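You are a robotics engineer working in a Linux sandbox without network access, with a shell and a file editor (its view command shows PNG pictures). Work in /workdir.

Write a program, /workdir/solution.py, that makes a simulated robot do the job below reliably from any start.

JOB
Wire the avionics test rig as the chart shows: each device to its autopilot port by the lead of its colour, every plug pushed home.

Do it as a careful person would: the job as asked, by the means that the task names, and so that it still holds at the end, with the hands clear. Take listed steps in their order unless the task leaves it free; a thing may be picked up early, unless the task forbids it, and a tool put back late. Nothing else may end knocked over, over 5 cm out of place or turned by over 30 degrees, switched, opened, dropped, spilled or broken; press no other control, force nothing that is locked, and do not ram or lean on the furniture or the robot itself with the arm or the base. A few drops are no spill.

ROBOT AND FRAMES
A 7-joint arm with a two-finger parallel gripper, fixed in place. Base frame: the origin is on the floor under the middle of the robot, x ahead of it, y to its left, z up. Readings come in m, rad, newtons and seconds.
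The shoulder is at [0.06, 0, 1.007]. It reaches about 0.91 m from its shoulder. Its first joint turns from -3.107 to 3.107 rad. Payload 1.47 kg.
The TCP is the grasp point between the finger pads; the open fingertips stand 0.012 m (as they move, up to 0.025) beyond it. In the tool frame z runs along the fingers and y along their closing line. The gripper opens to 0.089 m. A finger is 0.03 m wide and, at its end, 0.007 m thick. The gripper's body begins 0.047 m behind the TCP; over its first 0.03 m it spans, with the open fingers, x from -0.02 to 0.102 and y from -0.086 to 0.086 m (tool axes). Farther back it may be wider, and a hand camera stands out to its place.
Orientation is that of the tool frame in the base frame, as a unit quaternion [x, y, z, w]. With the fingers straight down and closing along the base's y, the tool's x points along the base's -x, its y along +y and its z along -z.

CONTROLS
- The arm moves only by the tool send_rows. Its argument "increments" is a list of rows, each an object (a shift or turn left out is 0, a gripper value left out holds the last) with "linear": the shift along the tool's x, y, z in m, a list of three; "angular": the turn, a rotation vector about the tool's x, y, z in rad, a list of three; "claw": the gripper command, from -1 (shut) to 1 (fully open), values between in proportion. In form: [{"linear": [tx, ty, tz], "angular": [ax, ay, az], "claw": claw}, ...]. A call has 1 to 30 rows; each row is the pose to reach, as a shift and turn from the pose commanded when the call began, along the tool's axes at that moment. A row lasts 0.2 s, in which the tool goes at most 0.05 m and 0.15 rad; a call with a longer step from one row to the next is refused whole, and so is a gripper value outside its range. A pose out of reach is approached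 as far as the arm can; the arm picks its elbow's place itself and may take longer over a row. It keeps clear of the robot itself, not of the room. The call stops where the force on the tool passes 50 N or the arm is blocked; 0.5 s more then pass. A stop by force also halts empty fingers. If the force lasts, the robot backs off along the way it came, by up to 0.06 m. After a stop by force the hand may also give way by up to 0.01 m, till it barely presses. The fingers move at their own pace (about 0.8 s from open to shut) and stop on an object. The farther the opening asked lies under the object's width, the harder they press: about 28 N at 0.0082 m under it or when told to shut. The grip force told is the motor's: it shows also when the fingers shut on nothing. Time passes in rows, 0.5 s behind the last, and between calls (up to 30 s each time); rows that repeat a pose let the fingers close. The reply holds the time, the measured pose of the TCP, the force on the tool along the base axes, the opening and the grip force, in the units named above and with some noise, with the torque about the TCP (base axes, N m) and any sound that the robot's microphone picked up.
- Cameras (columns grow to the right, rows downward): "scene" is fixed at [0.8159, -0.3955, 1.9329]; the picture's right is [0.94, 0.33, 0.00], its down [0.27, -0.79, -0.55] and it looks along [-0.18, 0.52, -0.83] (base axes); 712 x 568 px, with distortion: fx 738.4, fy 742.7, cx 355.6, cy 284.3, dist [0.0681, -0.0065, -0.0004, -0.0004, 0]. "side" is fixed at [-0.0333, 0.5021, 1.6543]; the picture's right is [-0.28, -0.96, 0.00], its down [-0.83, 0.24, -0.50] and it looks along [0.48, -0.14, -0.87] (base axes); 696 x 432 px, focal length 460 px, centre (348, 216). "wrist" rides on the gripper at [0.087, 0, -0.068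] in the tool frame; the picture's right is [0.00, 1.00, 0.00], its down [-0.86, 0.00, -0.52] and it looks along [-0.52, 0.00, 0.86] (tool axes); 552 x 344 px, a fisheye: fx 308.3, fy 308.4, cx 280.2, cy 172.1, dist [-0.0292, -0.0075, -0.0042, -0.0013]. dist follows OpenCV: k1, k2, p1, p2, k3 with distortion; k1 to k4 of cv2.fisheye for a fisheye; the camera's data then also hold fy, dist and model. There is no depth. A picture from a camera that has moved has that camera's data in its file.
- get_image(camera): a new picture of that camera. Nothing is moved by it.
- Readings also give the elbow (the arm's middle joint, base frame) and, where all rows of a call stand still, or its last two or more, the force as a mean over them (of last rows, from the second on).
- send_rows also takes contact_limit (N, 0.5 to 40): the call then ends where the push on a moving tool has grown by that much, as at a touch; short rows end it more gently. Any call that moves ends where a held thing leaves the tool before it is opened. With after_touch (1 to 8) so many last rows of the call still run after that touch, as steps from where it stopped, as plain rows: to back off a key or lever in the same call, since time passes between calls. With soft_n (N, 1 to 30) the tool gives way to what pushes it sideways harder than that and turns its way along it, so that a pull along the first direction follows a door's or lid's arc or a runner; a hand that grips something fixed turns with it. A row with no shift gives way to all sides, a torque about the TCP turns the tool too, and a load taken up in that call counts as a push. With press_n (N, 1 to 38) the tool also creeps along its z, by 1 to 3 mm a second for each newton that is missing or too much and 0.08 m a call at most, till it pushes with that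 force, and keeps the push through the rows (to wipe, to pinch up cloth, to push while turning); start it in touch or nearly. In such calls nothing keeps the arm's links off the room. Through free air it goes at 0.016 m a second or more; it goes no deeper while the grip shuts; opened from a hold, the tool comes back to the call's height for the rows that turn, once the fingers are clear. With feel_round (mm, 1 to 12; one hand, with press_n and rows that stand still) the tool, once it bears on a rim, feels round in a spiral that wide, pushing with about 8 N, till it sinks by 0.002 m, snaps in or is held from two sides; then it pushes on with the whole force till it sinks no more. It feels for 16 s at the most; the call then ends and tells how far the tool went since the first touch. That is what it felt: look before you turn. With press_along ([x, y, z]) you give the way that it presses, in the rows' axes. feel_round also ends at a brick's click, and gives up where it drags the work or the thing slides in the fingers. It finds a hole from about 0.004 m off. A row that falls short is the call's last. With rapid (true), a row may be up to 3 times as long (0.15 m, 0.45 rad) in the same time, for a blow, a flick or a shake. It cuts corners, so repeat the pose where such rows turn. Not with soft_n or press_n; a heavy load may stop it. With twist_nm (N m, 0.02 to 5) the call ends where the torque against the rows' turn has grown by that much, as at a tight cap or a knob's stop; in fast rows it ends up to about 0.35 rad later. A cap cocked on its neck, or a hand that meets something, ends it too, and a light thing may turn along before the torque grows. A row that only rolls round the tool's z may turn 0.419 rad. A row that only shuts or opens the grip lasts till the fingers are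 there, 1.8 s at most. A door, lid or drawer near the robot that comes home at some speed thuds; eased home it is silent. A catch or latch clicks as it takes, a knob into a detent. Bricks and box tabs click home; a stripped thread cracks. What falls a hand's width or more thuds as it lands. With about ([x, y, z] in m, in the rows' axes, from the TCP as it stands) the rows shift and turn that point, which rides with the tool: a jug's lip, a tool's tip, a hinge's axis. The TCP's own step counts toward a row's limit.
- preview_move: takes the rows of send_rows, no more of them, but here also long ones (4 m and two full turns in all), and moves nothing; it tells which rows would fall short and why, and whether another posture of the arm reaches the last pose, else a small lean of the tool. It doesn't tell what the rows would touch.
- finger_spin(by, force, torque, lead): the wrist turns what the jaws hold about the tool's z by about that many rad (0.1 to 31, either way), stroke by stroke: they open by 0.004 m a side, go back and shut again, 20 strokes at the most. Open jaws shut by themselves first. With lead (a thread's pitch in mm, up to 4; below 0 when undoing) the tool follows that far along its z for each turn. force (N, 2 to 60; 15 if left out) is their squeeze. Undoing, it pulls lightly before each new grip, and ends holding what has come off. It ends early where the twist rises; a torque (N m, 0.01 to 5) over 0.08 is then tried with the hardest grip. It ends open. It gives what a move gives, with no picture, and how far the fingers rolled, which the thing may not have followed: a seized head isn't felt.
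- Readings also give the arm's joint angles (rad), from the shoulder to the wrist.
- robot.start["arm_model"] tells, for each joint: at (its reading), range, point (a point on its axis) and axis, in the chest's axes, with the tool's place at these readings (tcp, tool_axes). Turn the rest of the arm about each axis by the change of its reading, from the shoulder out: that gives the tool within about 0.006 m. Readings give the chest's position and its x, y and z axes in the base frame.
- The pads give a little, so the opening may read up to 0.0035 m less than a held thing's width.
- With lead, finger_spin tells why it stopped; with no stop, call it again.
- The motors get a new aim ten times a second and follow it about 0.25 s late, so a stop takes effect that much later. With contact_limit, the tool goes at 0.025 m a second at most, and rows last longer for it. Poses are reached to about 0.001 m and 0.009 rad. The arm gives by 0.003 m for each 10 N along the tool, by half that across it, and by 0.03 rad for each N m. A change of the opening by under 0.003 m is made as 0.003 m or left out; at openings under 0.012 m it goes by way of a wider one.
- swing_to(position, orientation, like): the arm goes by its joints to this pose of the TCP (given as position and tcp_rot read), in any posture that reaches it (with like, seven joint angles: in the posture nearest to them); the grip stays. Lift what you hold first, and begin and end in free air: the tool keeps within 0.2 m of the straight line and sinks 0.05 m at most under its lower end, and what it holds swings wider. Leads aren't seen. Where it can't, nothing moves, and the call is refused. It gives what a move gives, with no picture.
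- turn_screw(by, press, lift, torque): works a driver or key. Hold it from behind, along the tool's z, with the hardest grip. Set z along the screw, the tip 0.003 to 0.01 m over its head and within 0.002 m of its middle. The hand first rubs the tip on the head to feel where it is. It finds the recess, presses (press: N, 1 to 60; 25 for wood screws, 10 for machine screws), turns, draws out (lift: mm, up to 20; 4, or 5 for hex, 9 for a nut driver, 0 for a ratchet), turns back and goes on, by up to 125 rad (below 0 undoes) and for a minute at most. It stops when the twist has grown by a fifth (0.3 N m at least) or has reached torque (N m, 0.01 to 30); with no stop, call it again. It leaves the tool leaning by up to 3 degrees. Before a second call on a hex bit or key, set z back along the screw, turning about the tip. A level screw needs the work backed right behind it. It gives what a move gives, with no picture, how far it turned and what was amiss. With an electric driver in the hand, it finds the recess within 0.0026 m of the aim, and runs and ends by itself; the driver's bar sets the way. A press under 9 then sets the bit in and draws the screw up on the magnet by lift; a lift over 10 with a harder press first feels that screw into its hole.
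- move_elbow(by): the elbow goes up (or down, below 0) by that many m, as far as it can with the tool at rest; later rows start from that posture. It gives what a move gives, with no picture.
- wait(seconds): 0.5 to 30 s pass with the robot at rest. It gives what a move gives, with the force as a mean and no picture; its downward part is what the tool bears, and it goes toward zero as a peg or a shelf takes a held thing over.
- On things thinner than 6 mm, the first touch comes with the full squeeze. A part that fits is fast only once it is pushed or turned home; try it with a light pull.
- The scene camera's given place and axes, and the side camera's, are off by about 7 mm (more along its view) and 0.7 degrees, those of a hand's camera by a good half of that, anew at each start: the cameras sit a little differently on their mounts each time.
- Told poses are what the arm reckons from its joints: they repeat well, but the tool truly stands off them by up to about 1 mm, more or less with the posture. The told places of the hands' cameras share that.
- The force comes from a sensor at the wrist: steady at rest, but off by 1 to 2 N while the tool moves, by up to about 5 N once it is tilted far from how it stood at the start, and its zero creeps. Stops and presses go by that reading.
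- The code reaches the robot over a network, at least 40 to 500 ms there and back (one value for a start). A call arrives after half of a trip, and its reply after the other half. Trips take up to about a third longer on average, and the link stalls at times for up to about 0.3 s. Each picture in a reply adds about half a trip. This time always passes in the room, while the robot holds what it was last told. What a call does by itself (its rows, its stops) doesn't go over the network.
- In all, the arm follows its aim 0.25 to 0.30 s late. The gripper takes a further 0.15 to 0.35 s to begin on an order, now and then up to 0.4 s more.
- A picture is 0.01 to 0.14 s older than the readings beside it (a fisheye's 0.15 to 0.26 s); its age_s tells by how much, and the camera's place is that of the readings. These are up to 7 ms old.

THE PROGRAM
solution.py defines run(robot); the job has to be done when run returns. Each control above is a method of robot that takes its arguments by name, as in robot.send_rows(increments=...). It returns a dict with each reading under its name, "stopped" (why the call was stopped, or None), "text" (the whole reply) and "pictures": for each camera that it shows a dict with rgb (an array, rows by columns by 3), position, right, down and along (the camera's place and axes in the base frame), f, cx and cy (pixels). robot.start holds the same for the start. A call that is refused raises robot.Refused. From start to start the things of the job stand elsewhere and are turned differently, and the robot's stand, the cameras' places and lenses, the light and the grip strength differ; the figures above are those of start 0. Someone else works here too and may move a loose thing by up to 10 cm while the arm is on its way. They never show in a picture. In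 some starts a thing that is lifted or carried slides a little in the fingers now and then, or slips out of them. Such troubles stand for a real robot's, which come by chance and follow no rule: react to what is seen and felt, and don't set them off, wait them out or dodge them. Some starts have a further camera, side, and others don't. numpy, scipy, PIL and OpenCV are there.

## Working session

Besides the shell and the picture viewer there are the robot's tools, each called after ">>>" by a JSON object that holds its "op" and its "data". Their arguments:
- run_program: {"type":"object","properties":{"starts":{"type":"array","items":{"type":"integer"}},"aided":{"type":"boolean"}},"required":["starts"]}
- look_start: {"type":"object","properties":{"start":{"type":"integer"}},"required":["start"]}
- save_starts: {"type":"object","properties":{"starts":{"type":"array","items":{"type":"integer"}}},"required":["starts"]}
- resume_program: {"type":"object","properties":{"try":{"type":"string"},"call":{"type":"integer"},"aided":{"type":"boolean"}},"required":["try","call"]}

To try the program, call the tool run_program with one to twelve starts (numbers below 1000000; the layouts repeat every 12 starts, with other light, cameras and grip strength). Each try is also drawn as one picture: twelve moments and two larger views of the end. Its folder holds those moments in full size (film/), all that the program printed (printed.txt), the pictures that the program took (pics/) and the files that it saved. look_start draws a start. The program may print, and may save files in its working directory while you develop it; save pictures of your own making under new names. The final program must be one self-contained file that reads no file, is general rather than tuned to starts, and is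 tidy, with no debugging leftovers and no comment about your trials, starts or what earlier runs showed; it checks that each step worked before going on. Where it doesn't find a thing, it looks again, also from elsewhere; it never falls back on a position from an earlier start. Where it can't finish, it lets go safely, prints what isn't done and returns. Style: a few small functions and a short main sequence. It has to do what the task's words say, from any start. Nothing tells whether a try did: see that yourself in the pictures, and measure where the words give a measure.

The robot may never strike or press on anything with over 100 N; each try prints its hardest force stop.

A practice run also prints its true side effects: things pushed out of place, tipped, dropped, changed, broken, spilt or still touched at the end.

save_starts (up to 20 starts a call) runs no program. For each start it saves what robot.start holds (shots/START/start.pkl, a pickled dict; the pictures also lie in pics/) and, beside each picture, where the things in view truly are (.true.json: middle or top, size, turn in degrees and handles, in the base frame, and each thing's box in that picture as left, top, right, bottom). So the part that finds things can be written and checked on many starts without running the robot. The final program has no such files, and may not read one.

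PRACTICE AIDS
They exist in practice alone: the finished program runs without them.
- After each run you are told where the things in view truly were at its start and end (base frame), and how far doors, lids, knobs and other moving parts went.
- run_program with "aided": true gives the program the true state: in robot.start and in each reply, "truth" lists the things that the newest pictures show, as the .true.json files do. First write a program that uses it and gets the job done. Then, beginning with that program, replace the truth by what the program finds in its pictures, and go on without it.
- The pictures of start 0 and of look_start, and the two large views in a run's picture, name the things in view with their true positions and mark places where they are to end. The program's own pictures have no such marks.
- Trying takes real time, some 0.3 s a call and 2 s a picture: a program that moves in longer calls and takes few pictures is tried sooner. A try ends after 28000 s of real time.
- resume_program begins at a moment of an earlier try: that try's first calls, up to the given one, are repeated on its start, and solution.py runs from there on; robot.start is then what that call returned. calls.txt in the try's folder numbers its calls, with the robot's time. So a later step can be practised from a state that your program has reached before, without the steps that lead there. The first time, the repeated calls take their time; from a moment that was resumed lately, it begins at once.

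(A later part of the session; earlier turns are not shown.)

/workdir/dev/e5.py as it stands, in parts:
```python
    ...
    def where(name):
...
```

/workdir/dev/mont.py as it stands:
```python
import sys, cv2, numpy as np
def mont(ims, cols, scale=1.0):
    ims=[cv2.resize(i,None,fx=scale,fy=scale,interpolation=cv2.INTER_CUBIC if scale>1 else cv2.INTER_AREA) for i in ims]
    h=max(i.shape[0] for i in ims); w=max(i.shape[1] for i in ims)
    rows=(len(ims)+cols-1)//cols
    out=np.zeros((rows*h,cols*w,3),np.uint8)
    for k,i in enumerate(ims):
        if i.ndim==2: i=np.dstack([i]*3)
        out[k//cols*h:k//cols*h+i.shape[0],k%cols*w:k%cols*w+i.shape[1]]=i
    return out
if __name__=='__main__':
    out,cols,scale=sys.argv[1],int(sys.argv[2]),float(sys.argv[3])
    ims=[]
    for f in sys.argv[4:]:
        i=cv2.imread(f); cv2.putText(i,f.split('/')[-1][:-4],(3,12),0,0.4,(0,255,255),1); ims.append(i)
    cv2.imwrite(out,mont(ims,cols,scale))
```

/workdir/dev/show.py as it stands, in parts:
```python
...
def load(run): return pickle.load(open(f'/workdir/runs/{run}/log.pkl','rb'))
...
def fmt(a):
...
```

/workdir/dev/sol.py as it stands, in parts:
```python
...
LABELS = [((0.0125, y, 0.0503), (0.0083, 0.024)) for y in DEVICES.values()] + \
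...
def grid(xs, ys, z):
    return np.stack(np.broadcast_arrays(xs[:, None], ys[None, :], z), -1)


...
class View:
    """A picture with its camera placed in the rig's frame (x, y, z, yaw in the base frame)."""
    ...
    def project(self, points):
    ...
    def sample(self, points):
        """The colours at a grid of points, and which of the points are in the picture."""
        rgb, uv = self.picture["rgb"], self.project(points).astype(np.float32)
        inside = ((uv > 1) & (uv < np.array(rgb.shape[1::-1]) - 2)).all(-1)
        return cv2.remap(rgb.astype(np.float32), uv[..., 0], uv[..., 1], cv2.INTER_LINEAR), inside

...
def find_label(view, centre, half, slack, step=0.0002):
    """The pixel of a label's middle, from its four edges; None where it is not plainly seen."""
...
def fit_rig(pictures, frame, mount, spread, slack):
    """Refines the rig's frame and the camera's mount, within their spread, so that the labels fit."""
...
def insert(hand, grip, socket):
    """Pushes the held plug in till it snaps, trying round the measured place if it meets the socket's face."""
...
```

```bash
cd /workdir; python3 dev/brief.py 010_start0 010_start7 010_start8 010_start9 010_start10 010_start11
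```

```text
=== 010_start0 [0.5964 0.4068 0.7279 0.7854] [-0.0050 0.0055 0.0005 0.0033 0.0000 0.0004] floor 0.9 z 728.8
21 49s ELEVATOR y(-23,18,81°,1.37) c27 E3 w26.0 down y(-71,53,99°,1.41) c3 S0 w16.1 pull-95,365 [snap x-22]
51 129s 3 y(-87,8,-81°,1.44) c3 S0 w16.1 pull-87,36 [snap x-22]
66 164s COMPASS g(-69,-59,-105°,1.48) c26 E-3 w26.0 down g(-68,-59,-105°,1.45) c0 S0 w16.1 pull-125,-350 [snap x-23]
92 237s 7 g(-74,34,69°,1.28) c2 S-6 w16.1 pull-80,-108 [snap x-27]
107 275s POWER r(-121,77,-99°,1.47) c0 S0 w16.1 pull-115,-365 [snap x-26]
123 330s 6 r(-99,-6,72°,1.46) c0 S0 w16.1 pull-99,-72 [snap x-21]
138 365s AILERON o(-144,-65,84°,1.41) c0 S0 w16.1 pull-45,330 [snap x-20]
154 419s 1 o(-125,27,-87°,1.42) c27 E6 STOP(stopped in row 1: the hel) w26.0 down o(-105,23,-87°,1.42) c0 S0 w16.1 pull-105,108 [snap x-23]
180 479s 5 w(-146,12,-87°,1.51) c0 S0 w16.1 pull-135,-36 [snap x-23]
195 516s MOTOR w(-154,256,93°,1.51) c2 S0 w16.1 pull-154,165 [snap x-21]
211 556s RUDDER p(-188,-42,87°,1.47) c0 S0 w16.1 pull-185,370 [snap x-19]
228 617s 2 p(-189,8,-84°,1.47) c0 S0 w16.1 pull-189,72 [snap x-22]
244 659s RADIO b(-217,78,-102°,1.46) c0 S0 w16.1 pull-185,-225 [snap x-23]
260 710s 4 b(-171,121,96°,1.47) c0 S0 w16.1 pull-171,0 [snap x-22]
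=== 010_start7 [0.5257 0.4055 0.7299 0.7846] [-0.0028 -0.0001 0.0002 -0.0009 -0.0013 0.0116] floor -0.3 z 729.6
21 48s ELEVATOR y(-24,-50,96°,1.43) c29 E0 w26.0 down y(-57,-109,93°,1.43) c0 S0 w15.9 pull-165,365 [snap x-22]
50 134s POWER r(-28,73,-96°,1.46) c25 E0 w26.0 down r(-70,81,-96°,1.48) c0 S0 w15.9 pull-75,-305 [snap x-18]
79 212s 3 y(-118,9,-99°,1.39) c27 E-3 w26.0 down y(-99,57,-81°,1.41) c0 S0 w15.9 pull-99,36 [snap x-22]
108 272s COMPASS g(-72,-54,-96°,1.49) c0 S0 w15.9 pull-145,-230 [snap x-21]
124 318s 6 r(-93,-3,87°,1.49) c3 S0 w15.9 pull-93,-72 [snap x-20]
139 351s 7 g(-81,74,75°,1.49) c8 S0 w15.9 pull-81,-108 !carry:green lead is caught w16.4@147 down
154 381s 7 g(-80,49,63°,1.50) c26 S-6 w15.9 pull-80,-108 !carry:green lead is caught w15.9@162 down
169 411s 7 g(-76,45,63°,1.51) c46 S0 w15.9 pull-80,-108 !carry:green lead is caught w16.4@177 down [pop x-85] STOP(stopped in row 6: the for)
188 449s 7 g(-77,42,66°,1.52) c45 S12 w15.9 down g(-68,66,66°,1.48) c32 S-6 w15.9 pull-80,-108 [snap x-26]
218 511s 3 y(-149,-54,-105°,1.41) c2 S-6 w15.9 pull-149,36 [snap x-27]
234 550s 5 w(-145,30,-87°,1.50) c0 S0 w15.9 pull-145,-36 [snap x-20]
249 586s MOTOR w(-158,254,93°,1.51) c0 S0 w15.9 pull-158,165 [snap x-22]
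265 624s AILERON o(-184,-75,78°,1.44) c33 S-6 w15.9 pull-145,330 [snap x-29]
281 677s 1 o(-178,42,-99°,1.43) c0 S0 w15.9 pull-178,108 [snap x-22]
297 715s RUDDER p(-200,-49,90°,1.50) c0 S0 w15.9 pull-165,370 [snap x-20]
313 771s 2 p(-167,2,-69°,1.49) c0 S0 w15.9 pull-167,72 [snap x-20]
328 808s RADIO b(-210,54,-105°,1.47) c0 S0 w15.9 pull-195,-225 [snap x-21]
344 859s 4 b(-181,119,99°,1.50) c0 S0 w15.9 pull-181,0 [snap x-20]
=== 010_start8 [0.7096 -0.0358 0.7290 0.0029] [0.0012 -0.0024 0.0011 -0.0076 0.0058 0.0102] floor 0.1 z 729.1
21 41s POWER r(-17,0,-87°,1.46) c27 E-3 w26.1 down r(-59,-2,-90°,1.44) c0 S0 w15.9 pull-65,-305 [snap x-20]
47 102s ELEVATOR y(-21,-68,99°,1.45) c31 E6 w26.1 down y(-59,-71,99°,1.41) c0 S0 w15.9 pull-85,275 [snap x-23]
73 167s 6 r(-92,-13,78°,1.46) c58 E9 w26.1 down r(-99,-78,66°,1.48) c0 S0 w15.9 pull-99,-72 [snap x-22]
98 218s COMPASS g(-24,60,-93°,1.49) c25 E0 w26.1 down g(-59,60,-93°,1.48) c0 S0 w15.9 pull-65,-230 [snap x-21]
124 280s 7 g(-76,75,75°,1.46) c6 S0 w15.9 pull-80,-108 [snap x-24]
140 316s 3 y(-67,-32,-84°,1.42) c0 S0 w15.9 pull-80,36 [snap x-21]
158 353s AILERON o(-142,-57,81°,1.40) c0 S0 w15.9 pull-45,330 [snap x-23]
174 401s 1 o(-126,21,-90°,1.40) c30 E6 w26.1 down o(-122,88,-87°,1.38) c0 S0 w15.9 pull-122,108 [snap x-21]
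199 454s 5 w(-145,38,-87°,1.52) c0 S0 w15.9 pull-145,-36 [snap x-20]
220 498s MOTOR w(-164,252,93°,1.51) c0 S0 w15.9 pull-164,165 [snap x-23]
236 536s RADIO b(-212,50,-90°,1.47) c0 S0 w15.9 pull-185,-225 [snap x-22]
252 582s 4 b(-193,117,102°,1.48) c0 S0 w15.9 pull-190,0 [snap x-23]
271 624s RUDDER p(-146,-62,75°,1.48) c10 S0 w15.9 pull-145,370 [snap x-23]
287 679s 2 p(-130,-2,-81°,1.45) c18 S0 w15.9 pull-130,72 [snap x-26]
=== 010_start9 [0.7071 -0.0356 0.7288 0.0016] [-0.0002 0.0055 -0.0005 0.0037 0.0023 -0.0009] floor 0.3 z 729.1
25 48s ELEVATOR y(-44,-34,78°,1.38) c0 S0 w16.0 pull-55,365 [snap x-21]
45 99s COMPASS g(-64,67,-105°,1.45) c0 S0 w16.0 pull-95,-350 [snap x-19]
65 157s 7 g(-59,19,72°,1.47) c28 E-6 w26.0 down g(-58,52,81°,1.45) c0 S0 w16.0 pull-80,-108 [snap x-17]
95 219s POWER r(-108,59,-87°,1.44) c7 S0 w16.4 pull-165,-305 [snap x-19]
111 269s 3 y(-90,4,-63°,1.41) c0 S0 w16.0 pull-90,36 [snap x-20]
126 298s RADIO b(-111,-48,-45°,1.42) c0 S0 w16.0 pull-115,-255 !insert:not go into RADIO w16.0@156 down
163 371s 5 w(-148,27,-78°,1.51) c7 S0 w16.0 pull-145,-36 [snap x-20]
178 406s MOTOR w(-176,225,84°,1.52) c0 S0 w16.0 pull-176,165 [snap x-23]
198 446s RADIO b(-51,-177,-6°,1.46) c2 S-6 w16.0 pull-55,-165 [snap x-27]
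217 482s 6 r(-187,-12,99°,1.46) c29 E-9 w26.0 down r(-124,-6,93°,1.41) c3 S0 w16.0 pull-124,-72 [snap x-18]
247 544s 4 b(-145,99,87°,1.11) c60 S25 w16.0 down b(-150,111,96°,1.45) c4 S0 w16.0 pull-150,0 [snap x-21]
278 604s AILERON o(-155,-59,90°,1.17) c70 S25 !pick_up:plug is hemmed in w88.4@280
288 619s RUDDER p(-201,-40,93°,1.46) c0 S0 w16.0 pull-145,370 [snap x-22]
309 680s 2 p(-160,-4,-54°,1.45) c0 S0 w16.0 pull-160,72 [snap x-20]
328 721s AILERON o(-152,-48,81°,1.11) c68 S25 w16.0 down o(-162,-19,81°,1.40) c4 S0 w16.0 pull-165,330 [snap x-22]
355 782s 1 o(-195,49,-102°,1.41) c0 S0 w16.0 pull-190,108 [snap x-20]
=== 010_start10 [0.4398 -0.4198 0.7295 -0.7867] [0.0037 -0.0008 0.0016 0.0098 0.0028 0.0015] floor -0.2 z 729.3
23 55s POWER r(-20,68,-99°,1.42) c27 E-6 w26.0 down r(-92,94,-126°,1.46) c0 S0 w16.1 pull-145,-305 [snap x-18]
49 134s AILERON o(-50,-43,72°,1.41) c15 S0 w16.1 pull-205,330 [snap x-20]
67 199s 1 o(-132,-4,-96°,1.11) c73 S12 !pick_up:plug is hemmed in w88.3@69
73 211s 1 o(-131,-4,-96°,1.14) c70 S12 !take:at the orange plug w25.5@78
85 236s 1 o(-124,-3,-102°,1.04) c150 S12 !take:at the orange plug w26.5@90
95 257s 6 r(-133,26,102°,1.32) c48 S12 w16.3 down r(-81,36,102°,1.42) c0 S0 w16.1 pull-81,-72 [snap x-16]
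122 321s COMPASS g(-81,-36,-75°,1.44) c32 S18 w16.1 down g(-57,-24,-84°,1.46) c2 S0 w16.1 pull-55,-230 [snap x-19]
149 387s 7 g(-81,78,81°,1.46) c0 S0 w16.1 pull-81,-108 [snap x-21]
165 429s ELEVATOR y(-113,-28,21°,1.42) c0 S0 w16.1 pull-65,365 !insert:not go into ELEVATOR w16.1@179 down
188 500s RADIO b(-177,58,-96°,1.41) c29 E-9 w26.5 down b(-203,65,-96°,1.44) c0 S0 w16.1 pull-195,-225 [snap x-19]
216 583s 4 b(-195,105,90°,1.45) c0 S0 w16.1 pull-190,0 [snap x-21]
234 631s RUDDER p(-180,-17,87°,1.46) c0 S0 w16.1 pull-175,280 [snap x-21]
252 688s 3 y(-78,89,-111°,1.42) c2 S-6 w16.1 pull-75,-204 [snap x-26]
268 742s ELEVATOR y(-44,84,63°,1.37) c2 S0 w16.1 pull-80,275 [snap x-20]
285 787s 1 o(-130,21,-99°,1.40) c0 S0 w16.1 pull-130,108 [snap x-20]
301 828s 5 w(-152,68,-93°,1.47) c6 S0 w16.1 pull-155,-36 [snap x-19]
317 870s MOTOR w(-150,254,87°,1.48) c4 S0 w16.1 pull-150,165 [snap x-22]
332 910s 2 p(-190,-43,-102°,1.45) c0 S0 w16.1 pull-190,72 [snap x-19]
=== 010_start11 [0.6583 -0.0345 0.7295 0.0023] [0.0019 0.0006 -0.0027 -0.0024 0.0089 -0.0005] floor -0.5 z 729.0
21 47s COMPASS g(-27,32,-87°,1.47) c25 E0 w25.9 down g(-58,46,-102°,1.49) c0 S0 w15.9 pull-55,-230 [snap x-19]
48 109s 7 g(-59,74,78°,1.49) c0 S0 w15.9 pull-80,-108 [snap x-21]
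65 148s ELEVATOR y(-46,-46,93°,1.38) c0 S0 w15.9 pull-105,275 [snap x-23]
81 194s 3 y(-113,-29,-81°,1.38) c25 E0 w25.9 down y(-56,-43,-81°,1.40) c0 S0 w15.9 pull-80,36 [snap x-22]
106 247s POWER r(-85,4,-87°,1.45) c0 S0 w15.9 pull-105,-305 [snap x-19]
123 295s 6 r(-126,-5,81°,1.47) c32 S18 w15.9 down r(-109,4,87°,1.45) c0 S0 w15.9 pull-109,-72 [snap x-23]
149 346s AILERON o(-142,-36,87°,1.38) c0 S0 w15.9 pull-55,330 [snap x-23]
165 394s 1 o(-137,21,-90°,1.37) c30 S12 w15.9 down o(-132,15,-99°,1.36) c34 E9 w25.9 down o(-110,9,-96°,1.39) c0 S0 w15.9 pull-110,108 [snap x-21]
201 465s 5 w(-149,55,-84°,1.52) c0 S0 w15.9 pull-145,-36 [snap x-19]
219 506s MOTOR w(-159,253,93°,1.48) c0 S0 w15.9 pull-159,165 [snap x-23]
235 541s RADIO b(-185,10,-90°,1.46) c0 S0 w15.9 pull-185,-225 [snap x-19]
251 586s 4 b(-185,123,102°,1.47) c0 S0 w15.9 pull-185,0 [snap x-22]
267 624s RUDDER p(-194,-75,87°,1.48) c0 S0 w15.9 pull-185,370 [snap x-22]
284 681s 2 p(-191,0,-66°,1.48) c0 S0 w15.9 pull-190,72 [snap x-20]
```

```bash
cd /workdir; python3 dev/show.py 010_start1 | tail -22; python3 dev/show.py 010_start2 | tail -12; python3 dev/pv.py tmp/a.png 3 010_start1:7 010_start1:9 010_start1:11 010_start2:7 010_start2:9 010_start2:11 010_start0:7 010_start0:9 010_start0:11
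```

```text
> measure_rig 
  1 pic
< match_rig 0.6793 [0.5940 0.3606 0.7300 0.7854]
  2 8s -69.3 0.7 259.5 0.3 15.0 w88.8 F 0 -0 0 J3=0.2  swing_to   
  3 pic
< match_rig 0.7886 [0.5996 0.3408 0.7300 0.7854]
< fit_rig [0.5999 0.3402 0.7320 0.7819] [-0.0001 -0.0001 0.0003 -0.0002 0.0030 -0.0009]
  4 10s -70.0 0.5 200.0 -24.9 14.9 w88.8 F 0 0 0 J3=-0.0  swing_to   
  5 pic
< fit_rig [0.5955 0.3341 0.7324 0.7812] [0.0008 0.0060 0.0014 -0.0043 0.0042 -0.0015]
  6 12s -71.0 220.3 118.7 0.2 9.8 w88.8 F -0 0 0 J3=-0.0  swing_to   
  7 pic
< fit_rig [0.5939 0.3338 0.7344 0.7904] [0.0027 0.0083 -0.0004 -0.0040 -0.0023 -0.0095]
  8 15s -40.4 99.9 109.7 -90.2 15.0 w88.8 F -0 -0 -0 J3=-0.1  swing_to   
  9 pic
< fit_rig [0.5970 0.3367 0.7370 0.7911] [0.0031 0.0056 -0.0042 -0.0018 -0.0041 -0.0110]
  10 19s -80.2 0.7 109.8 0.3 35.0 w88.8 F 0 -0 0 J3=0.7  swing_to   
  11 pic
! fit_rig the rig's labels are not where they were
! measure_rig the rig's labels are not where they were
  5 pic
< fit_rig [0.7085 -0.0358 0.7317 -0.0111] [0.0033 0.0031 0.0010 -0.0005 0.0058 -0.0004]
  6 12s -69.8 219.5 119.9 0.0 9.9 w88.7 F -0 0 0 J3=-0.0  swing_to   
  7 pic
< fit_rig [0.7051 -0.0336 0.7339 0.0045] [0.0069 0.0071 0.0010 0.0015 -0.0062 -0.0199]
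  8 16s -39.9 99.5 109.8 -90.1 14.8 w88.7 F 0 0 0 J3=-0.4  swing_to   
  9 pic
< fit_rig [0.7076 -0.0316 0.7354 0.0080] [0.0054 0.0067 -0.0012 0.0055 -0.0068 -0.0248]
  10 20s -80.1 0.1 110.2 -0.1 35.2 w88.7 F 0 -0 0 J3=0.2  swing_to   
  11 pic
! fit_rig the rig's labels are not where they were
! measure_rig the rig's labels are not where they were
```

View /workdir/tmp/a.png

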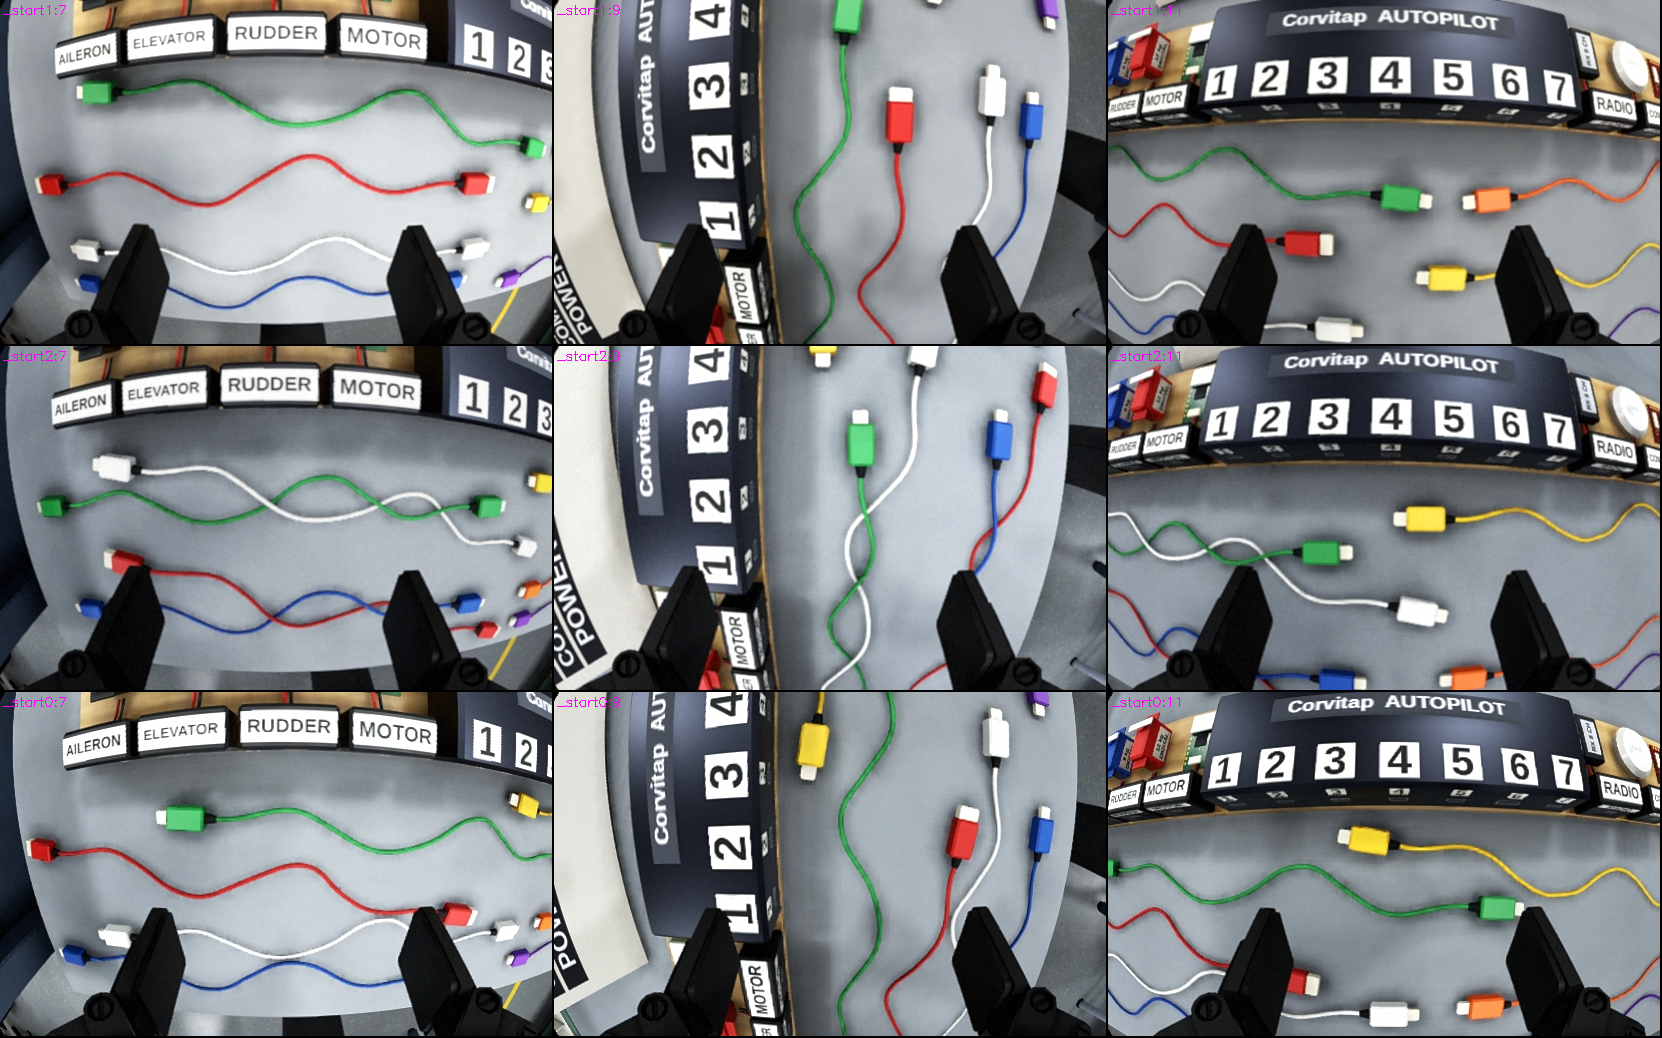

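```bash
cd /workdir; cat > dev/t8.py <<'EOF'
import sys; sys.path.insert(0,'/workdir/dev')
from show import *
import sol
def pics(run):
    log=load(run); out=[]
    for e in log:
        if e[0]=='call' and e[3].get('pictures') and 'wrist' in e[3]['pictures'] and e[1]=='get_image': out.append(e[3]['pictures']['wrist'])
        if e[0] in('out','err') and e[1]=='measure_rig': break
    m=[e[2] for e in log if e[0]=='out' and e[1]=='match_rig']
    return out,m[-1][1]
if __name__=='__main__':
  for s in sys.argv[1:]:
    P,fr=pics(s); mo=np.zeros(6)
    spread = np.r_[[0.01] * 4, [0.004] * 3, [0.007] * 3]
    for k in range(len(P)):
        sl=0.005 if k==0 else 0.007
        v=View(P[k],fr,mo); res=[]
        for c,h in LABELS:
            px=find_label(v,c,h,sl)
            res.append('   .     ' if px is None else '%4.1f,%4.1f'%tuple(px-v.project(np.array(c))))
        print(k,' '.join(res))
        try: fr,mo=fit_rig(P[:k+1],fr,mo,spread,sl)
        except Failed as e: print(e); break
        print('   ',fmt([fr,mo]))
EOF
python3 dev/t8.py 010_start1 010_start2 010_start0
```

```text
0    .         .         .      -1.2,-0.6    .         .         .      -0.8,-0.2 -0.4,-0.2  0.0,-0.2  0.4, 0.0  0.6, 0.6  0.8, 0.9  0.7, 0.7
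    [0.5999 0.3402 0.7320 0.7819] [-0.0001 -0.0001 0.0003 -0.0002 0.0030 -0.0009]
1    .         .         .       2.3,-1.6    .         .         .       3.2,-1.5  3.4,-1.8  3.7,-1.5  4.1,-1.2  4.2,-1.1    .         .     
    [0.5955 0.3341 0.7324 0.7812] [0.0008 0.0060 0.0014 -0.0043 0.0042 -0.0015]
2 -0.9, 5.6    .         .         .         .         .         .      -2.7, 2.4 -2.2, 1.1    .         .         .         .         .     
    [0.5939 0.3338 0.7344 0.7904] [0.0027 0.0083 -0.0004 -0.0040 -0.0023 -0.0095]
3    .         .         .      -6.0, 4.7    .         .         .      -6.4, 6.3 -7.1, 7.7 -7.8, 7.8    .         .         .         .     
    [0.5970 0.3367 0.7370 0.7911] [0.0031 0.0056 -0.0042 -0.0018 -0.0041 -0.0110]
4    .         .         .       0.4, 3.4  2.5, 5.3    .         .       1.9, 4.5  3.2, 4.8  4.3, 5.2  4.8, 5.8  5.0, 6.3  4.8, 6.6  4.0, 6.3
the rig's labels are not where they were
0    .         .         .      -0.2,-1.1  1.1, 0.2    .         .       0.2,-0.4  0.4,-0.6  0.8, 0.2  0.9, 0.2  1.0, 0.0  1.2, 0.9  1.4, 0.7
    [0.7116 -0.0311 0.7313 -0.0120] [-0.0002 -0.0001 0.0002 -0.0009 0.0020 -0.0011]
1    .         .         .      -0.1,-2.2    .         .         .       0.6,-2.5  0.8,-3.0  1.3,-3.0  1.5,-3.0  1.7,-3.3    .         .     
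    [0.7085 -0.0358 0.7317 -0.0111] [0.0033 0.0031 0.0010 -0.0005 0.0058 -0.0004]
2 -3.1, 6.8    .         .         .         .         .         .      -5.1, 4.6 -4.1, 3.4    .         .         .         .         .     
    [0.7051 -0.0336 0.7339 0.0045] [0.0069 0.0071 0.0010 0.0015 -0.0062 -0.0199]
3    .         .         .      -0.4, 3.9    .         .         .       0.1, 5.3 -0.2, 6.1 -0.7, 6.8    .         .         .         .     
    [0.7076 -0.0316 0.7354 0.0080] [0.0054 0.0067 -0.0012 0.0055 -0.0068 -0.0248]
4    .         .         .       2.1, 2.6  0.9, 3.5    .         .       3.9, 3.4  5.3, 3.7  6.3, 4.2  6.3, 4.9  5.7, 5.1  4.4, 5.1  2.9, 4.8
the rig's labels are not where they were
0    .         .         .       0.3,-1.1 -2.4,-1.3    .         .      -0.2,-0.6 -0.6,-0.8 -1.0,-0.8 -1.5,-0.7 -1.9,-0.7 -2.2,-0.6 -2.4,-0.9
    [0.6031 0.4060 0.7272 0.7851] [0.0002 0.0002 -0.0004 -0.0007 0.0008 0.0001]
1    .         .         .       1.8, 1.5    .         .         .       2.5, 1.9  2.6, 1.8  2.8, 1.9  3.1, 2.2  3.2, 2.3    .         .     
    [0.5975 0.4059 0.7273 0.7846] [-0.0042 0.0031 0.0003 -0.0038 0.0018 0.0008]
2 -0.8,-1.2 -1.5,-1.4 -1.7,-2.0 -1.4,-2.0    .         .         .      -1.0,-1.3 -0.7,-1.8    .         .         .         .         .     
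    [0.5963 0.4058 0.7275 0.7828] [-0.0036 0.0051 0.0008 0.0000 -0.0023 0.0015]
3    .         .         .       0.6, 1.4    .         .         .       1.3, 1.7  1.2, 1.5  1.2, 1.9    .         .         .         .     
    [0.5959 0.4068 0.7281 0.7847] [-0.0046 0.0057 0.0004 0.0028 -0.0018 -0.0005]
4    .         .         .       0.0,-0.3  0.1,-0.5    .         .       0.5, 0.2  0.6, 0.3  0.7, 0.3  0.7, 0.3  1.0, 0.1  0.9, 0.4  0.5, 0.4
    [0.5961 0.4067 0.7281 0.7842] [-0.0048 0.0055 0.0003 0.0021 -0.0007 0.0005]
5    .         .         .         .       1.0, 0.6    .         .         .         .         .         .       1.1, 1.3  1.0, 0.4  0.6, 0.3
    [0.5964 0.4068 0.7279 0.7850] [-0.0051 0.0054 0.0005 0.0030 0.0003 0.0006]
6    .         .         .         .       0.0,-0.8  0.4,-0.8    .         .         .         .         .       0.3, 0.2  0.2, 0.3  0.3, 0.3
    [0.5964 0.4068 0.7279 0.7854] [-0.0050 0.0055 0.0005 0.0033 0.0000 0.0004]
```

```bash
cd /workdir; cat > dev/t9.py <<'EOF'
import sys; sys.path.insert(0,'/workdir/dev')
from t8 import *
ims=[]
for s in ['010_start1','010_start2']:
    P,fr=pics(s); mo=np.zeros(6)
    spread = np.r_[[0.01] * 4, [0.004] * 3, [0.007] * 3]
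    fr,mo=fit_rig(P[:1],fr,mo,spread,0.005)
    fr,mo=fit_rig(P[:2],fr,mo,spread,0.007)
    for p in P:
        print({k:(np.round(v,4) if not isinstance(v,str) else v) for k,v in p.items() if k in('f','fy','cx','cy','dist','age_s')})
        v=View(p,fr,mo)
        pts=grid(np.arange(0.045,-0.02,-0.0005),np.arange(0.38,-0.34,-0.0005),0.0503)
        pts[...,2]=np.where(abs(pts[...,1])<0.13,0.0553,0.0503)
        im=np.ascontiguousarray(np.uint8(v.sample(pts)[0]))
        for c,h in LABELS:
            cv2.rectangle(im,(int((0.38-c[1]-h[1])/0.0005),int((0.045-c[0]-h[0])/0.0005)),(int((0.38-c[1]+h[1])/0.0005),int((0.045-c[0]+h[0])/0.0005)),(255,0,0),1)
        ims.append(im)
cv2.imwrite('tmp/a.png',np.vstack(ims)[...,::-1])
EOF
python3 dev/t9.py
```

```text
{'f': np.float64(308.3), 'cx': np.float64(280.2), 'cy': np.float64(172.1), 'fy': np.float64(308.4), 'dist': array([-0.0292, -0.0075, -0.0042, -0.0013]), 'age_s': np.float64(0.199)}
{'f': np.float64(308.3), 'cx': np.float64(280.2), 'cy': np.float64(172.1), 'fy': np.float64(308.4), 'dist': array([-0.0292, -0.0075, -0.0042, -0.0013]), 'age_s': np.float64(0.193)}
{'f': np.float64(308.3), 'cx': np.float64(280.2), 'cy': np.float64(172.1), 'fy': np.float64(308.4), 'dist': array([-0.0292, -0.0075, -0.0042, -0.0013]), 'age_s': np.float64(0.204)}
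{'f': np.float64(308.3), 'cx': np.float64(280.2), 'cy': np.float64(172.1), 'fy': np.float64(308.4), 'dist': array([-0.0292, -0.0075, -0.0042, -0.0013]), 'age_s': np.float64(0.202)}
{'f': np.float64(308.3), 'cx': np.float64(280.2), 'cy': np.float64(172.1), 'fy': np.float64(308.4), 'dist': array([-0.0292, -0.0075, -0.0042, -0.0013]), 'age_s': np.float64(0.188)}
{'f': np.float64(308.3), 'cx': np.float64(280.2), 'cy': np.float64(172.1), 'fy': np.float64(308.4), 'dist': array([-0.0292, -0.0075, -0.0042, -0.0013]), 'age_s': np.float64(0.218)}
{'f': np.float64(308.3), 'cx': np.float64(280.2), 'cy': np.float64(172.1), 'fy': np.float64(308.4), 'dist': array([-0.0292, -0.0075, -0.0042, -0.0013]), 'age_s': np.float64(0.194)}
{'f': np.float64(308.3), 'cx': np.float64(280.2), 'cy': np.float64(172.1), 'fy': np.float64(308.4), 'dist': array([-0.0292, -0.0075, -0.0042, -0.0013]), 'age_s': np.float64(0.213)}
{'f': np.float64(308.3), 'cx': np.float64(280.2), 'cy': np.float64(172.1), 'fy': np.float64(308.4), 'dist': array([-0.0292, -0.0075, -0.0042, -0.0013]), 'age_s': np.float64(0.215)}
{'f': np.float64(308.3), 'cx': np.float64(280.2), 'cy': np.float64(172.1), 'fy': np.float64(308.4), 'dist': array([-0.0292, -0.0075, -0.0042, -0.0013]), 'age_s': np.float64(0.194)}
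```

View /workdir/tmp/a.png

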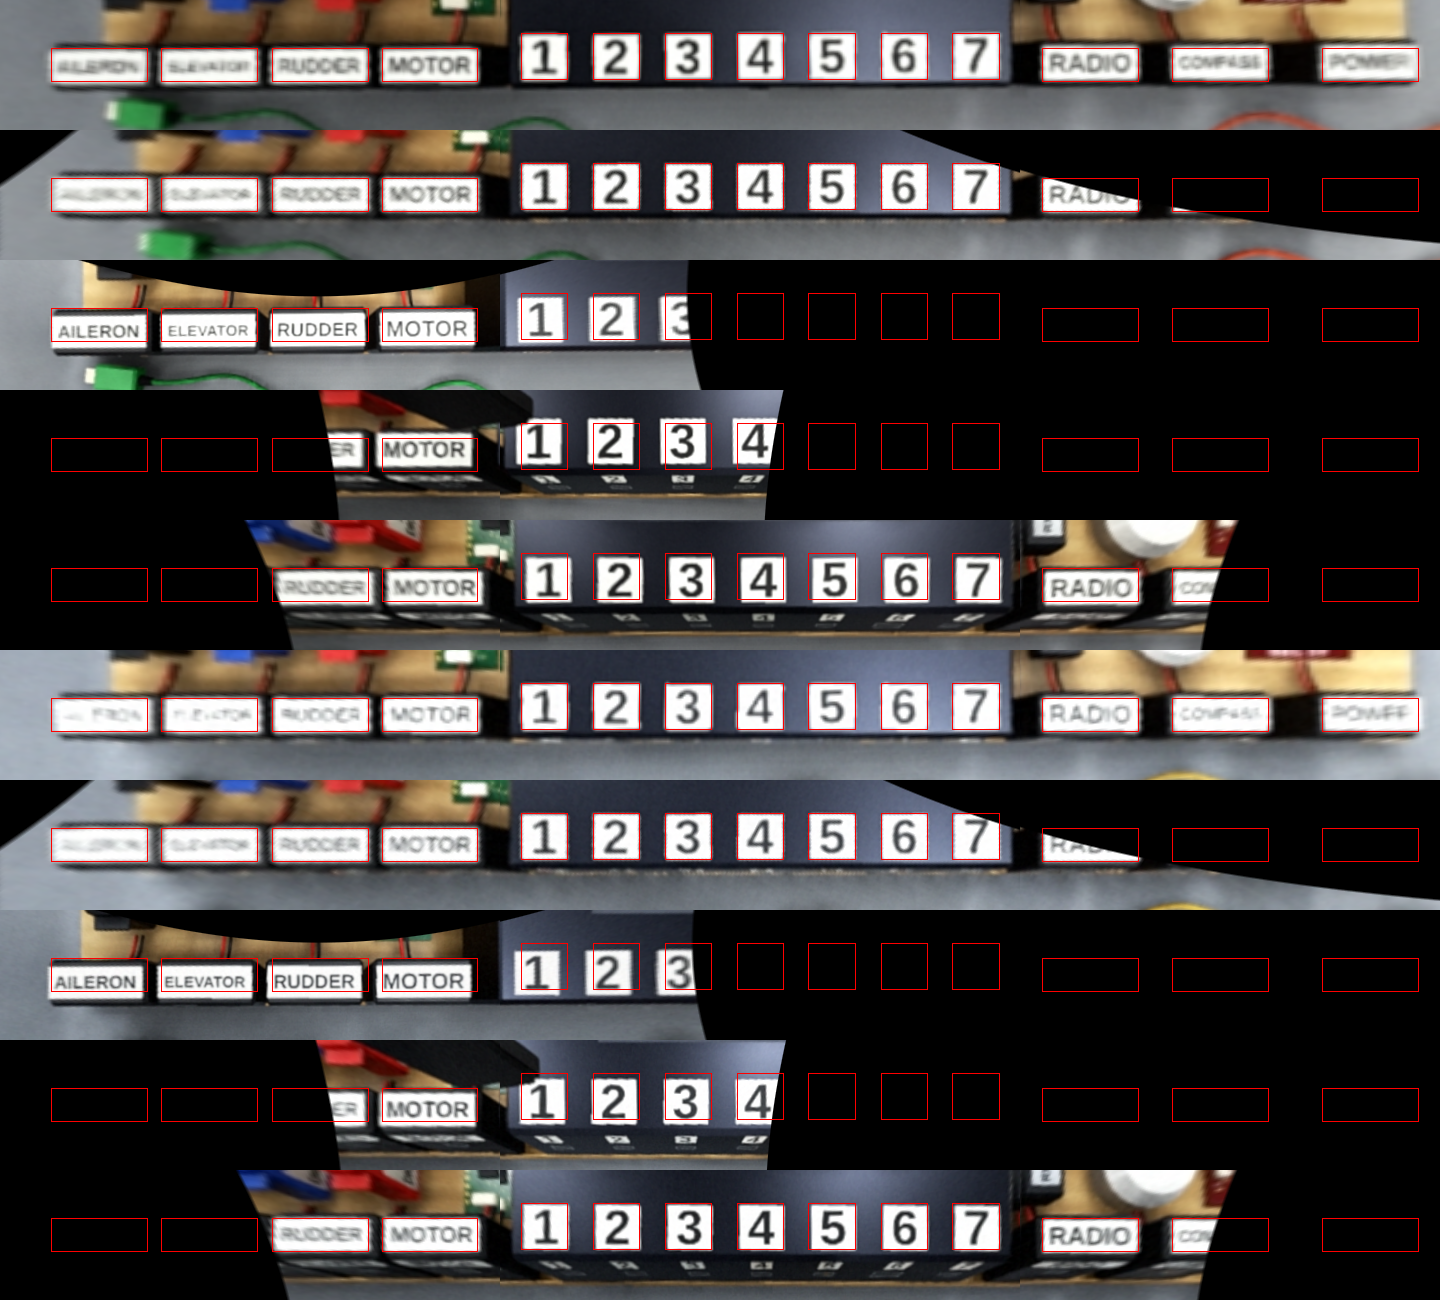

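```bash
cd /workdir; cat > dev/t10.py <<'EOF'
import sys; sys.path.insert(0,'/workdir/dev')
from show import *
for s in range(12):
    log=load('010_start%d'%s); calls=[e for e in log if e[0]=='call']
    out=[]
    for a,b in zip(calls[:16],calls[1:16]):
        if b[1]=='get_image' and a[1]=='swing_to':
            pb=b[3]['pictures']['wrist']; R=Rotation.from_quat(a[3]['tcp_rot'])
            tgt=np.array(a[2]['position'])
            cam=R.inv().apply(pb['position']-np.array(a[3]['position']))-[0.087,0,-0.068]
            out.append('%.1f/%.1f'%(np.linalg.norm(tgt-a[3]['position'])*1e3,np.linalg.norm(cam)*1e3))
    print(s,list(calls[2][3].keys()),calls[2][3].get('time_s'),calls[1][3]['time_s'],out, round(pb['age_s'],2))
EOF
python3 dev/t10.py; head -20 runs/010_start1/calls.txt; head -12 runs/010_start0/calls.txt
```

```text
0 ['stopped', 'taken', 'truth', 'pictures'] None 8.9 ['0.3/0.9', '0.4/1.2', '1.4/1.1', '0.6/1.4', '0.3/0.8', '0.3/0.8', '0.8/1.2'] 0.18
1 ['stopped', 'taken', 'truth', 'pictures'] None 8.4 ['1.1/1.2', '0.5/1.0', '1.6/1.3', '0.6/1.3', '0.8/1.4'] 0.19
2 ['stopped', 'taken', 'truth', 'pictures'] None 8.6 ['0.3/1.8', '0.2/2.1', '0.5/3.1', '0.6/1.6', '0.3/1.3'] 0.19
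3 ['stopped', 'taken', 'truth', 'pictures'] None 8.7 ['0.6/1.1', '0.8/1.4', '1.4/1.0', '0.6/1.4', '0.5/1.5', '0.9/1.2', '0.4/1.1'] 0.16
4 ['stopped', 'taken', 'truth', 'pictures'] None 9.2 ['0.5/0.9', '0.5/0.7', '2.5/3.3', '0.5/0.8', '0.5/1.1', '0.5/1.2', '0.6/0.7'] 0.25
5 ['stopped', 'taken', 'truth', 'pictures'] None 9.0 ['0.4/0.4', '0.7/1.0', '1.9/1.5', '0.6/1.6', '0.9/1.1', '0.7/0.9', '0.8/1.1'] 0.17
6 ['stopped', 'taken', 'truth', 'pictures'] None 8.7 ['0.7/0.8', '0.6/0.8', '1.9/1.0', '0.9/1.2', '0.2/0.9', '0.6/1.3', '0.5/0.9'] 0.18
7 ['stopped', 'taken', 'truth', 'pictures'] None 7.9 ['0.5/1.7', '0.4/1.4', '1.7/1.5', '0.3/1.4', '0.8/1.3', '0.6/0.9', '0.7/1.0'] 0.19
8 ['stopped', 'taken', 'truth', 'pictures'] None 8.7 ['1.3/0.9', '0.6/1.1', '1.7/1.8', '0.4/1.0', '0.4/1.1', '0.4/1.9', '0.5/1.3'] 0.17
9 ['stopped', 'taken', 'truth', 'pictures'] None 8.2 ['0.7/1.8', '0.8/1.5', '0.7/2.0', '0.8/1.5', '0.6/1.6', '0.7/1.4', '0.1/1.6'] 0.26
10 ['stopped', 'taken', 'truth', 'pictures'] None 9.2 ['0.7/1.8', '1.1/1.6', '0.8/2.0', '0.8/1.5', '0.4/1.3', '0.6/1.5', '0.8/1.4'] 0.19
11 ['stopped', 'taken', 'truth', 'pictures'] None 9.1 ['0.3/2.1', '0.5/1.5', '1.6/1.8', '0.7/1.1', '0.7/1.4', '0.5/1.8', '0.3/2.0'] 0.22
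1 0.1 s get_image
2 8.4 s swing_to
3 8.5 s get_image
4 10.2 s swing_to
5 10.2 s get_image
6 11.9 s swing_to
7 12.0 s get_image
8 15.3 s swing_to
9 15.4 s get_image
10 19.1 s swing_to
11 19.2 s get_image
1 0.2 s get_image
2 8.9 s swing_to
3 9.2 s get_image
4 11.7 s swing_to
5 12.0 s get_image
6 14.1 s swing_to
7 14.4 s get_image
8 18.0 s swing_to
9 18.3 s get_image
10 21.9 s swing_to
11 22.3 s get_image
12 27.3 s swing_to
```

```bash
cd /workdir; python3 dev/brief.py 010_start3 010_start4 010_start5 010_start6; python3 dev/show.py 010_start3 150 165
```

```text
=== 010_start3 [0.5621 -0.0344 0.7313 -0.0000] [-0.0005 0.0008 -0.0014 -0.0070 0.0070 -0.0000] floor -0.9 z 730.4
21 47s COMPASS g(-31,-57,-93°,1.45) c25 E0 w26.1 down g(-94,-120,-93°,1.45) c0 S0 w15.9 pull-125,-230 [snap x-22]
52 121s 7 g(-76,79,60°,1.45) c5 S0 w15.9 pull-80,-108 [snap x-21]
67 160s ELEVATOR y(-78,-68,90°,1.40) c0 S0 w15.9 pull-75,335 !carry:out of the fingers w0.0@74
79 185s POWER r(-86,15,-93°,1.44) c0 S0 w15.9 pull-155,-305 [snap x-24]
99 244s AILERON o(-145,-45,90°,1.38) c6 S0 w15.9 pull-45,330 [snap x-23]
119 303s 1 o(-100,-10,-114°,1.10) c35 S18 w15.9 down o(-56,15,-111°,1.36) c48 S25 w15.9 down o(-56,51,-114°,1.30) c6 S0 w15.9 pull-80,108 REFUSED row 1 steps farther than a row can; nothing moved !insert:row can; nothing moved w15.9@162 REFUSED row 1 steps farther than a row can; nothing moved !let_go:row can; nothing moved w24.1@163
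=== 010_start4 [0.6608 0.0161 0.7296 -0.0031] [0.0014 0.0056 0.0048 0.0013 0.0020 -0.0001] floor 0.5 z 730.1
25 51s ELEVATOR y(-12,-48,87°,1.27) c36 E9 w26.0 down y(-57,-49,87°,1.39) c0 S0 w16.0 pull-55,275 [snap x-25]
55 123s COMPASS g(-23,38,-93°,1.45) c25 E0 w26.0 down g(-57,38,-93°,1.46) c0 S0 w16.0 pull-65,-230 [snap x-21]
85 195s 7 g(-74,77,75°,1.49) c4 S0 w16.0 pull-80,-108 [snap x-22]
105 242s POWER r(-109,11,-93°,1.42) c8 S0 w16.5 pull-145,-305 [snap x-20]
125 298s 3 y(-77,-32,-78°,1.38) c0 S0 w16.0 pull-80,36 [snap x-22]
144 340s 6 r(-148,10,72°,1.43) c30 S12 w16.0 down r(-141,24,99°,1.42) c1 S0 w16.5 pull-141,-72 [snap x-17]
176 408s AILERON o(-119,-46,81°,1.37) c0 S0 w16.0 pull-115,330 !insert:out of the fingers w0.0@191
196 462s 5 w(-110,-14,-54°,1.48) c0 S0 w16.0 pull-135,-36 [snap x-22]
211 495s MOTOR w(-157,257,93°,1.48) c4 S0 w16.0 pull-157,165 [snap x-25]
227 532s AILERON o(-22,320,15°,1.01) c80 S-6 w16.0 pull-45,330 !insert:not go into AILERON w16.0@240 down
247 575s RADIO b(-189,3,-84°,1.45) c0 S0 w16.0 pull-185,-225 [snap x-22]
265 626s 4 b(-199,115,105°,1.49) c0 S0 w16.0 pull-190,0 [snap x-23]
281 667s RUDDER p(-205,-58,90°,1.51) c0 S0 w16.0 pull-195,370 [snap x-22]
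301 732s 2 p(-193,-1,-66°,1.45) c0 S0 w16.0 pull-190,72 [snap x-24]
318 771s AILERON o(-54,342,6°,1.29) c38 S-6 w16.0 pull-55,330 !insert:not go into AILERON w16.0@347 down
356 843s AILERON o(-72,385,21°,1.34) c31 S0 w16.0 pull-75,330 REFUSED row 1 steps farther than a row can; nothing moved !insert:row can; nothing moved w16.0@378 REFUSED row 1 steps farther than a row can; nothing moved !let_go:row can; nothing moved w24.0@379
=== 010_start5 [0.5601 0.0645 0.7276 -0.0025] [-0.0018 -0.0001 0.0038 0.0050 0.0074 0.0027] floor 1.1 z 728.7
25 53s COMPASS g(-46,25,-93°,1.43) c0 S0 w16.3 pull-145,-350 [snap x-23]
46 116s 7 g(-95,16,66°,1.43) c32 S12 w16.0 down g(-84,38,66°,1.47) c4 S0 w16.0 pull-84,-108 [snap x-22]
76 178s ELEVATOR y(-70,-54,87°,1.35) c0 S0 w16.0 pull-45,365 [snap x-23]
96 238s 3 y(-57,9,-81°,1.36) c0 S0 w16.0 pull-80,36 [snap x-24]
115 279s POWER r(-87,-20,-81°,1.41) c0 S0 w16.0 pull-175,-305 [snap x-22]
135 339s 6 r(-150,12,75°,1.41) c30 S12 w16.0 down r(-140,23,96°,1.39) c4 S0 w16.0 pull-140,-72 [snap x-17]
166 408s AILERON o(-128,-58,96°,1.37) c7 S0 w16.0 pull-135,330 [snap x-22]
183 461s 1 o(-179,38,-99°,1.36) c4 S0 w16.0 pull-179,108 [snap x-21]
200 505s 5 w(-129,-19,-63°,1.49) c0 S0 w16.0 pull-135,-36 [snap x-24]
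215 539s MOTOR w(-158,255,93°,1.48) c0 S0 w16.0 pull-158,165 [snap x-23]
231 577s RUDDER p(-200,-43,87°,1.45) c0 S0 w16.0 pull-145,370 !insert:not go into RUDDER w16.0@261 down
268 678s RUDDER p(-68,227,-3°,1.44) c21 S-6 w16.0 pull-65,220 [snap x-26]
284 711s 2 p(-158,-2,-57°,1.44) c0 S0 w16.0 pull-158,72 !insert:not go into 2 w16.0@312 down REFUSED row 1 steps farther than a row can; nothing moved !let_go:row can; nothing moved w23.9@315
=== 010_start6 [0.4419 -0.4923 0.7304 -0.7887] [-0.0011 0.0025 0.0023 -0.0011 0.0015 0.0035] floor 2.8 z 733.2
23 46s COMPASS g(-13,66,-93°,1.46) c29 E-9 !take:right in the fingers w0.0@29
36 68s ELEVATOR y(-27,-74,87°,1.41) c27 E0 !take:right in the fingers w0.0@42
51 96s POWER r(-87,-19,-84°,1.47) c0 S0 w16.0 pull-85,-305 [snap x-21]
69 142s COMPASS g(-13,64,-93°,1.44) c38 E-6 w26.0 down g(-56,65,-96°,1.46) c0 S0 w16.0 pull-85,-230 [snap x-21]
95 204s 7 g(-81,78,90°,1.47) c0 S0 w16.0 pull-81,-108 [snap x-21]
111 242s ELEVATOR y(-28,-70,87°,1.42) c134 E9 !pick_up:plug is hemmed in w88.8@113
117 253s AILERON o(-155,-44,90°,1.41) c3 S0 w16.0 pull-45,330 [snap x-23]
133 302s 1 o(-116,-5,-117°,1.40) c32 S18 w16.0 down o(-68,6,-111°,1.43) c0 S0 w16.0 pull-80,108 [snap x-26]
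159 354s RADIO b(-193,60,-87°,1.45) c0 S0 w16.0 pull-185,-225 [snap x-22]
175 401s 6 r(-121,12,102°,1.48) c0 S0 w16.0 pull-121,-72 [snap x-24]
192 438s RUDDER p(-200,-56,93°,1.48) c0 S0 w16.0 pull-205,370 [snap x-23]
211 498s 2 p(-206,-1,-69°,1.48) c0 S0 w16.0 pull-190,72 [snap x-20]
229 537s ELEVATOR !inspect:not where it was w88.8@231
237 553s ELEVATOR REFUSED it found no way there; nothing moved !inspect:way there; nothing moved w88.8@237
243 562s ELEVATOR !inspect:not where it was w88.8@245
251 578s ELEVATOR REFUSED it found no way there; nothing moved !inspect:way there; nothing moved w88.8@251
257 587s ELEVATOR REFUSED it found no way there; nothing moved !inspect:way there; nothing moved w88.8@257
  150 pic
< fit_rig [0.5622 -0.0339 0.7315 -0.0000] [-0.0005 0.0008 -0.0014 -0.0070 0.0070 -0.0000]
  151 372s -35.4 108.7 54.5 0.1 6.2 w15.9 F -1 0 -0 J3=0.0     
  152 374s -33.3 109.2 50.2 0.2 4.9 w15.9 F -1 0 -0 J3=0.0 lim24  STOP  
  153 375s -35.2 108.8 50.2 0.2 4.9 w15.9 F -0 0 -1 J3=0.0     
  154 376s -35.0 108.7 52.7 0.2 4.9 w15.9 F -1 0 -1 J3=0.0     
  155 379s -31.1 109.4 45.5 0.2 2.9 w15.9 F -0 0 -1 J3=0.0 lim24  STOP  
  156 380s -35.1 109.4 48.6 0.2 3.6 w15.9 F -1 -0 -1 J3=0.0     
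  157 381s -35.1 110.3 47.3 0.1 4.0 w15.9 F -1 1 -1 J3=0.0     
  158 385s -28.7 110.9 37.2 0.5 0.9 w15.9 F -1 0 -0 J3=0.1 lim24  STOP  
  159 386s -33.0 110.3 43.8 0.4 2.7 w15.9 F -1 0 -1 J3=0.0     
  160 387s -32.1 107.7 44.3 0.3 2.5 w15.9 F -1 0 -0 J3=0.0     
  161 390s -26.5 108.6 31.1 0.6 -1.0 w15.9 F -2 0 1 J3=0.0 lim24  STOP  
  162 393s -25.0 108.8 27.0 1.0 -8.0 w15.9 F -4 -0 4 J3=0.1 lim36  STOP  
! send_rows row 1 steps farther than a row can; nothing moved
! insert row 1 steps farther than a row can; nothing moved
> let_go 
  163 395s -24.9 108.6 26.9 0.8 -7.9 w24.1 F -0 -1 1 J3=0.1     
! send_rows row 1 steps farther than a row can; nothing moved
! let_go row 1 steps farther than a row can; nothing moved
```

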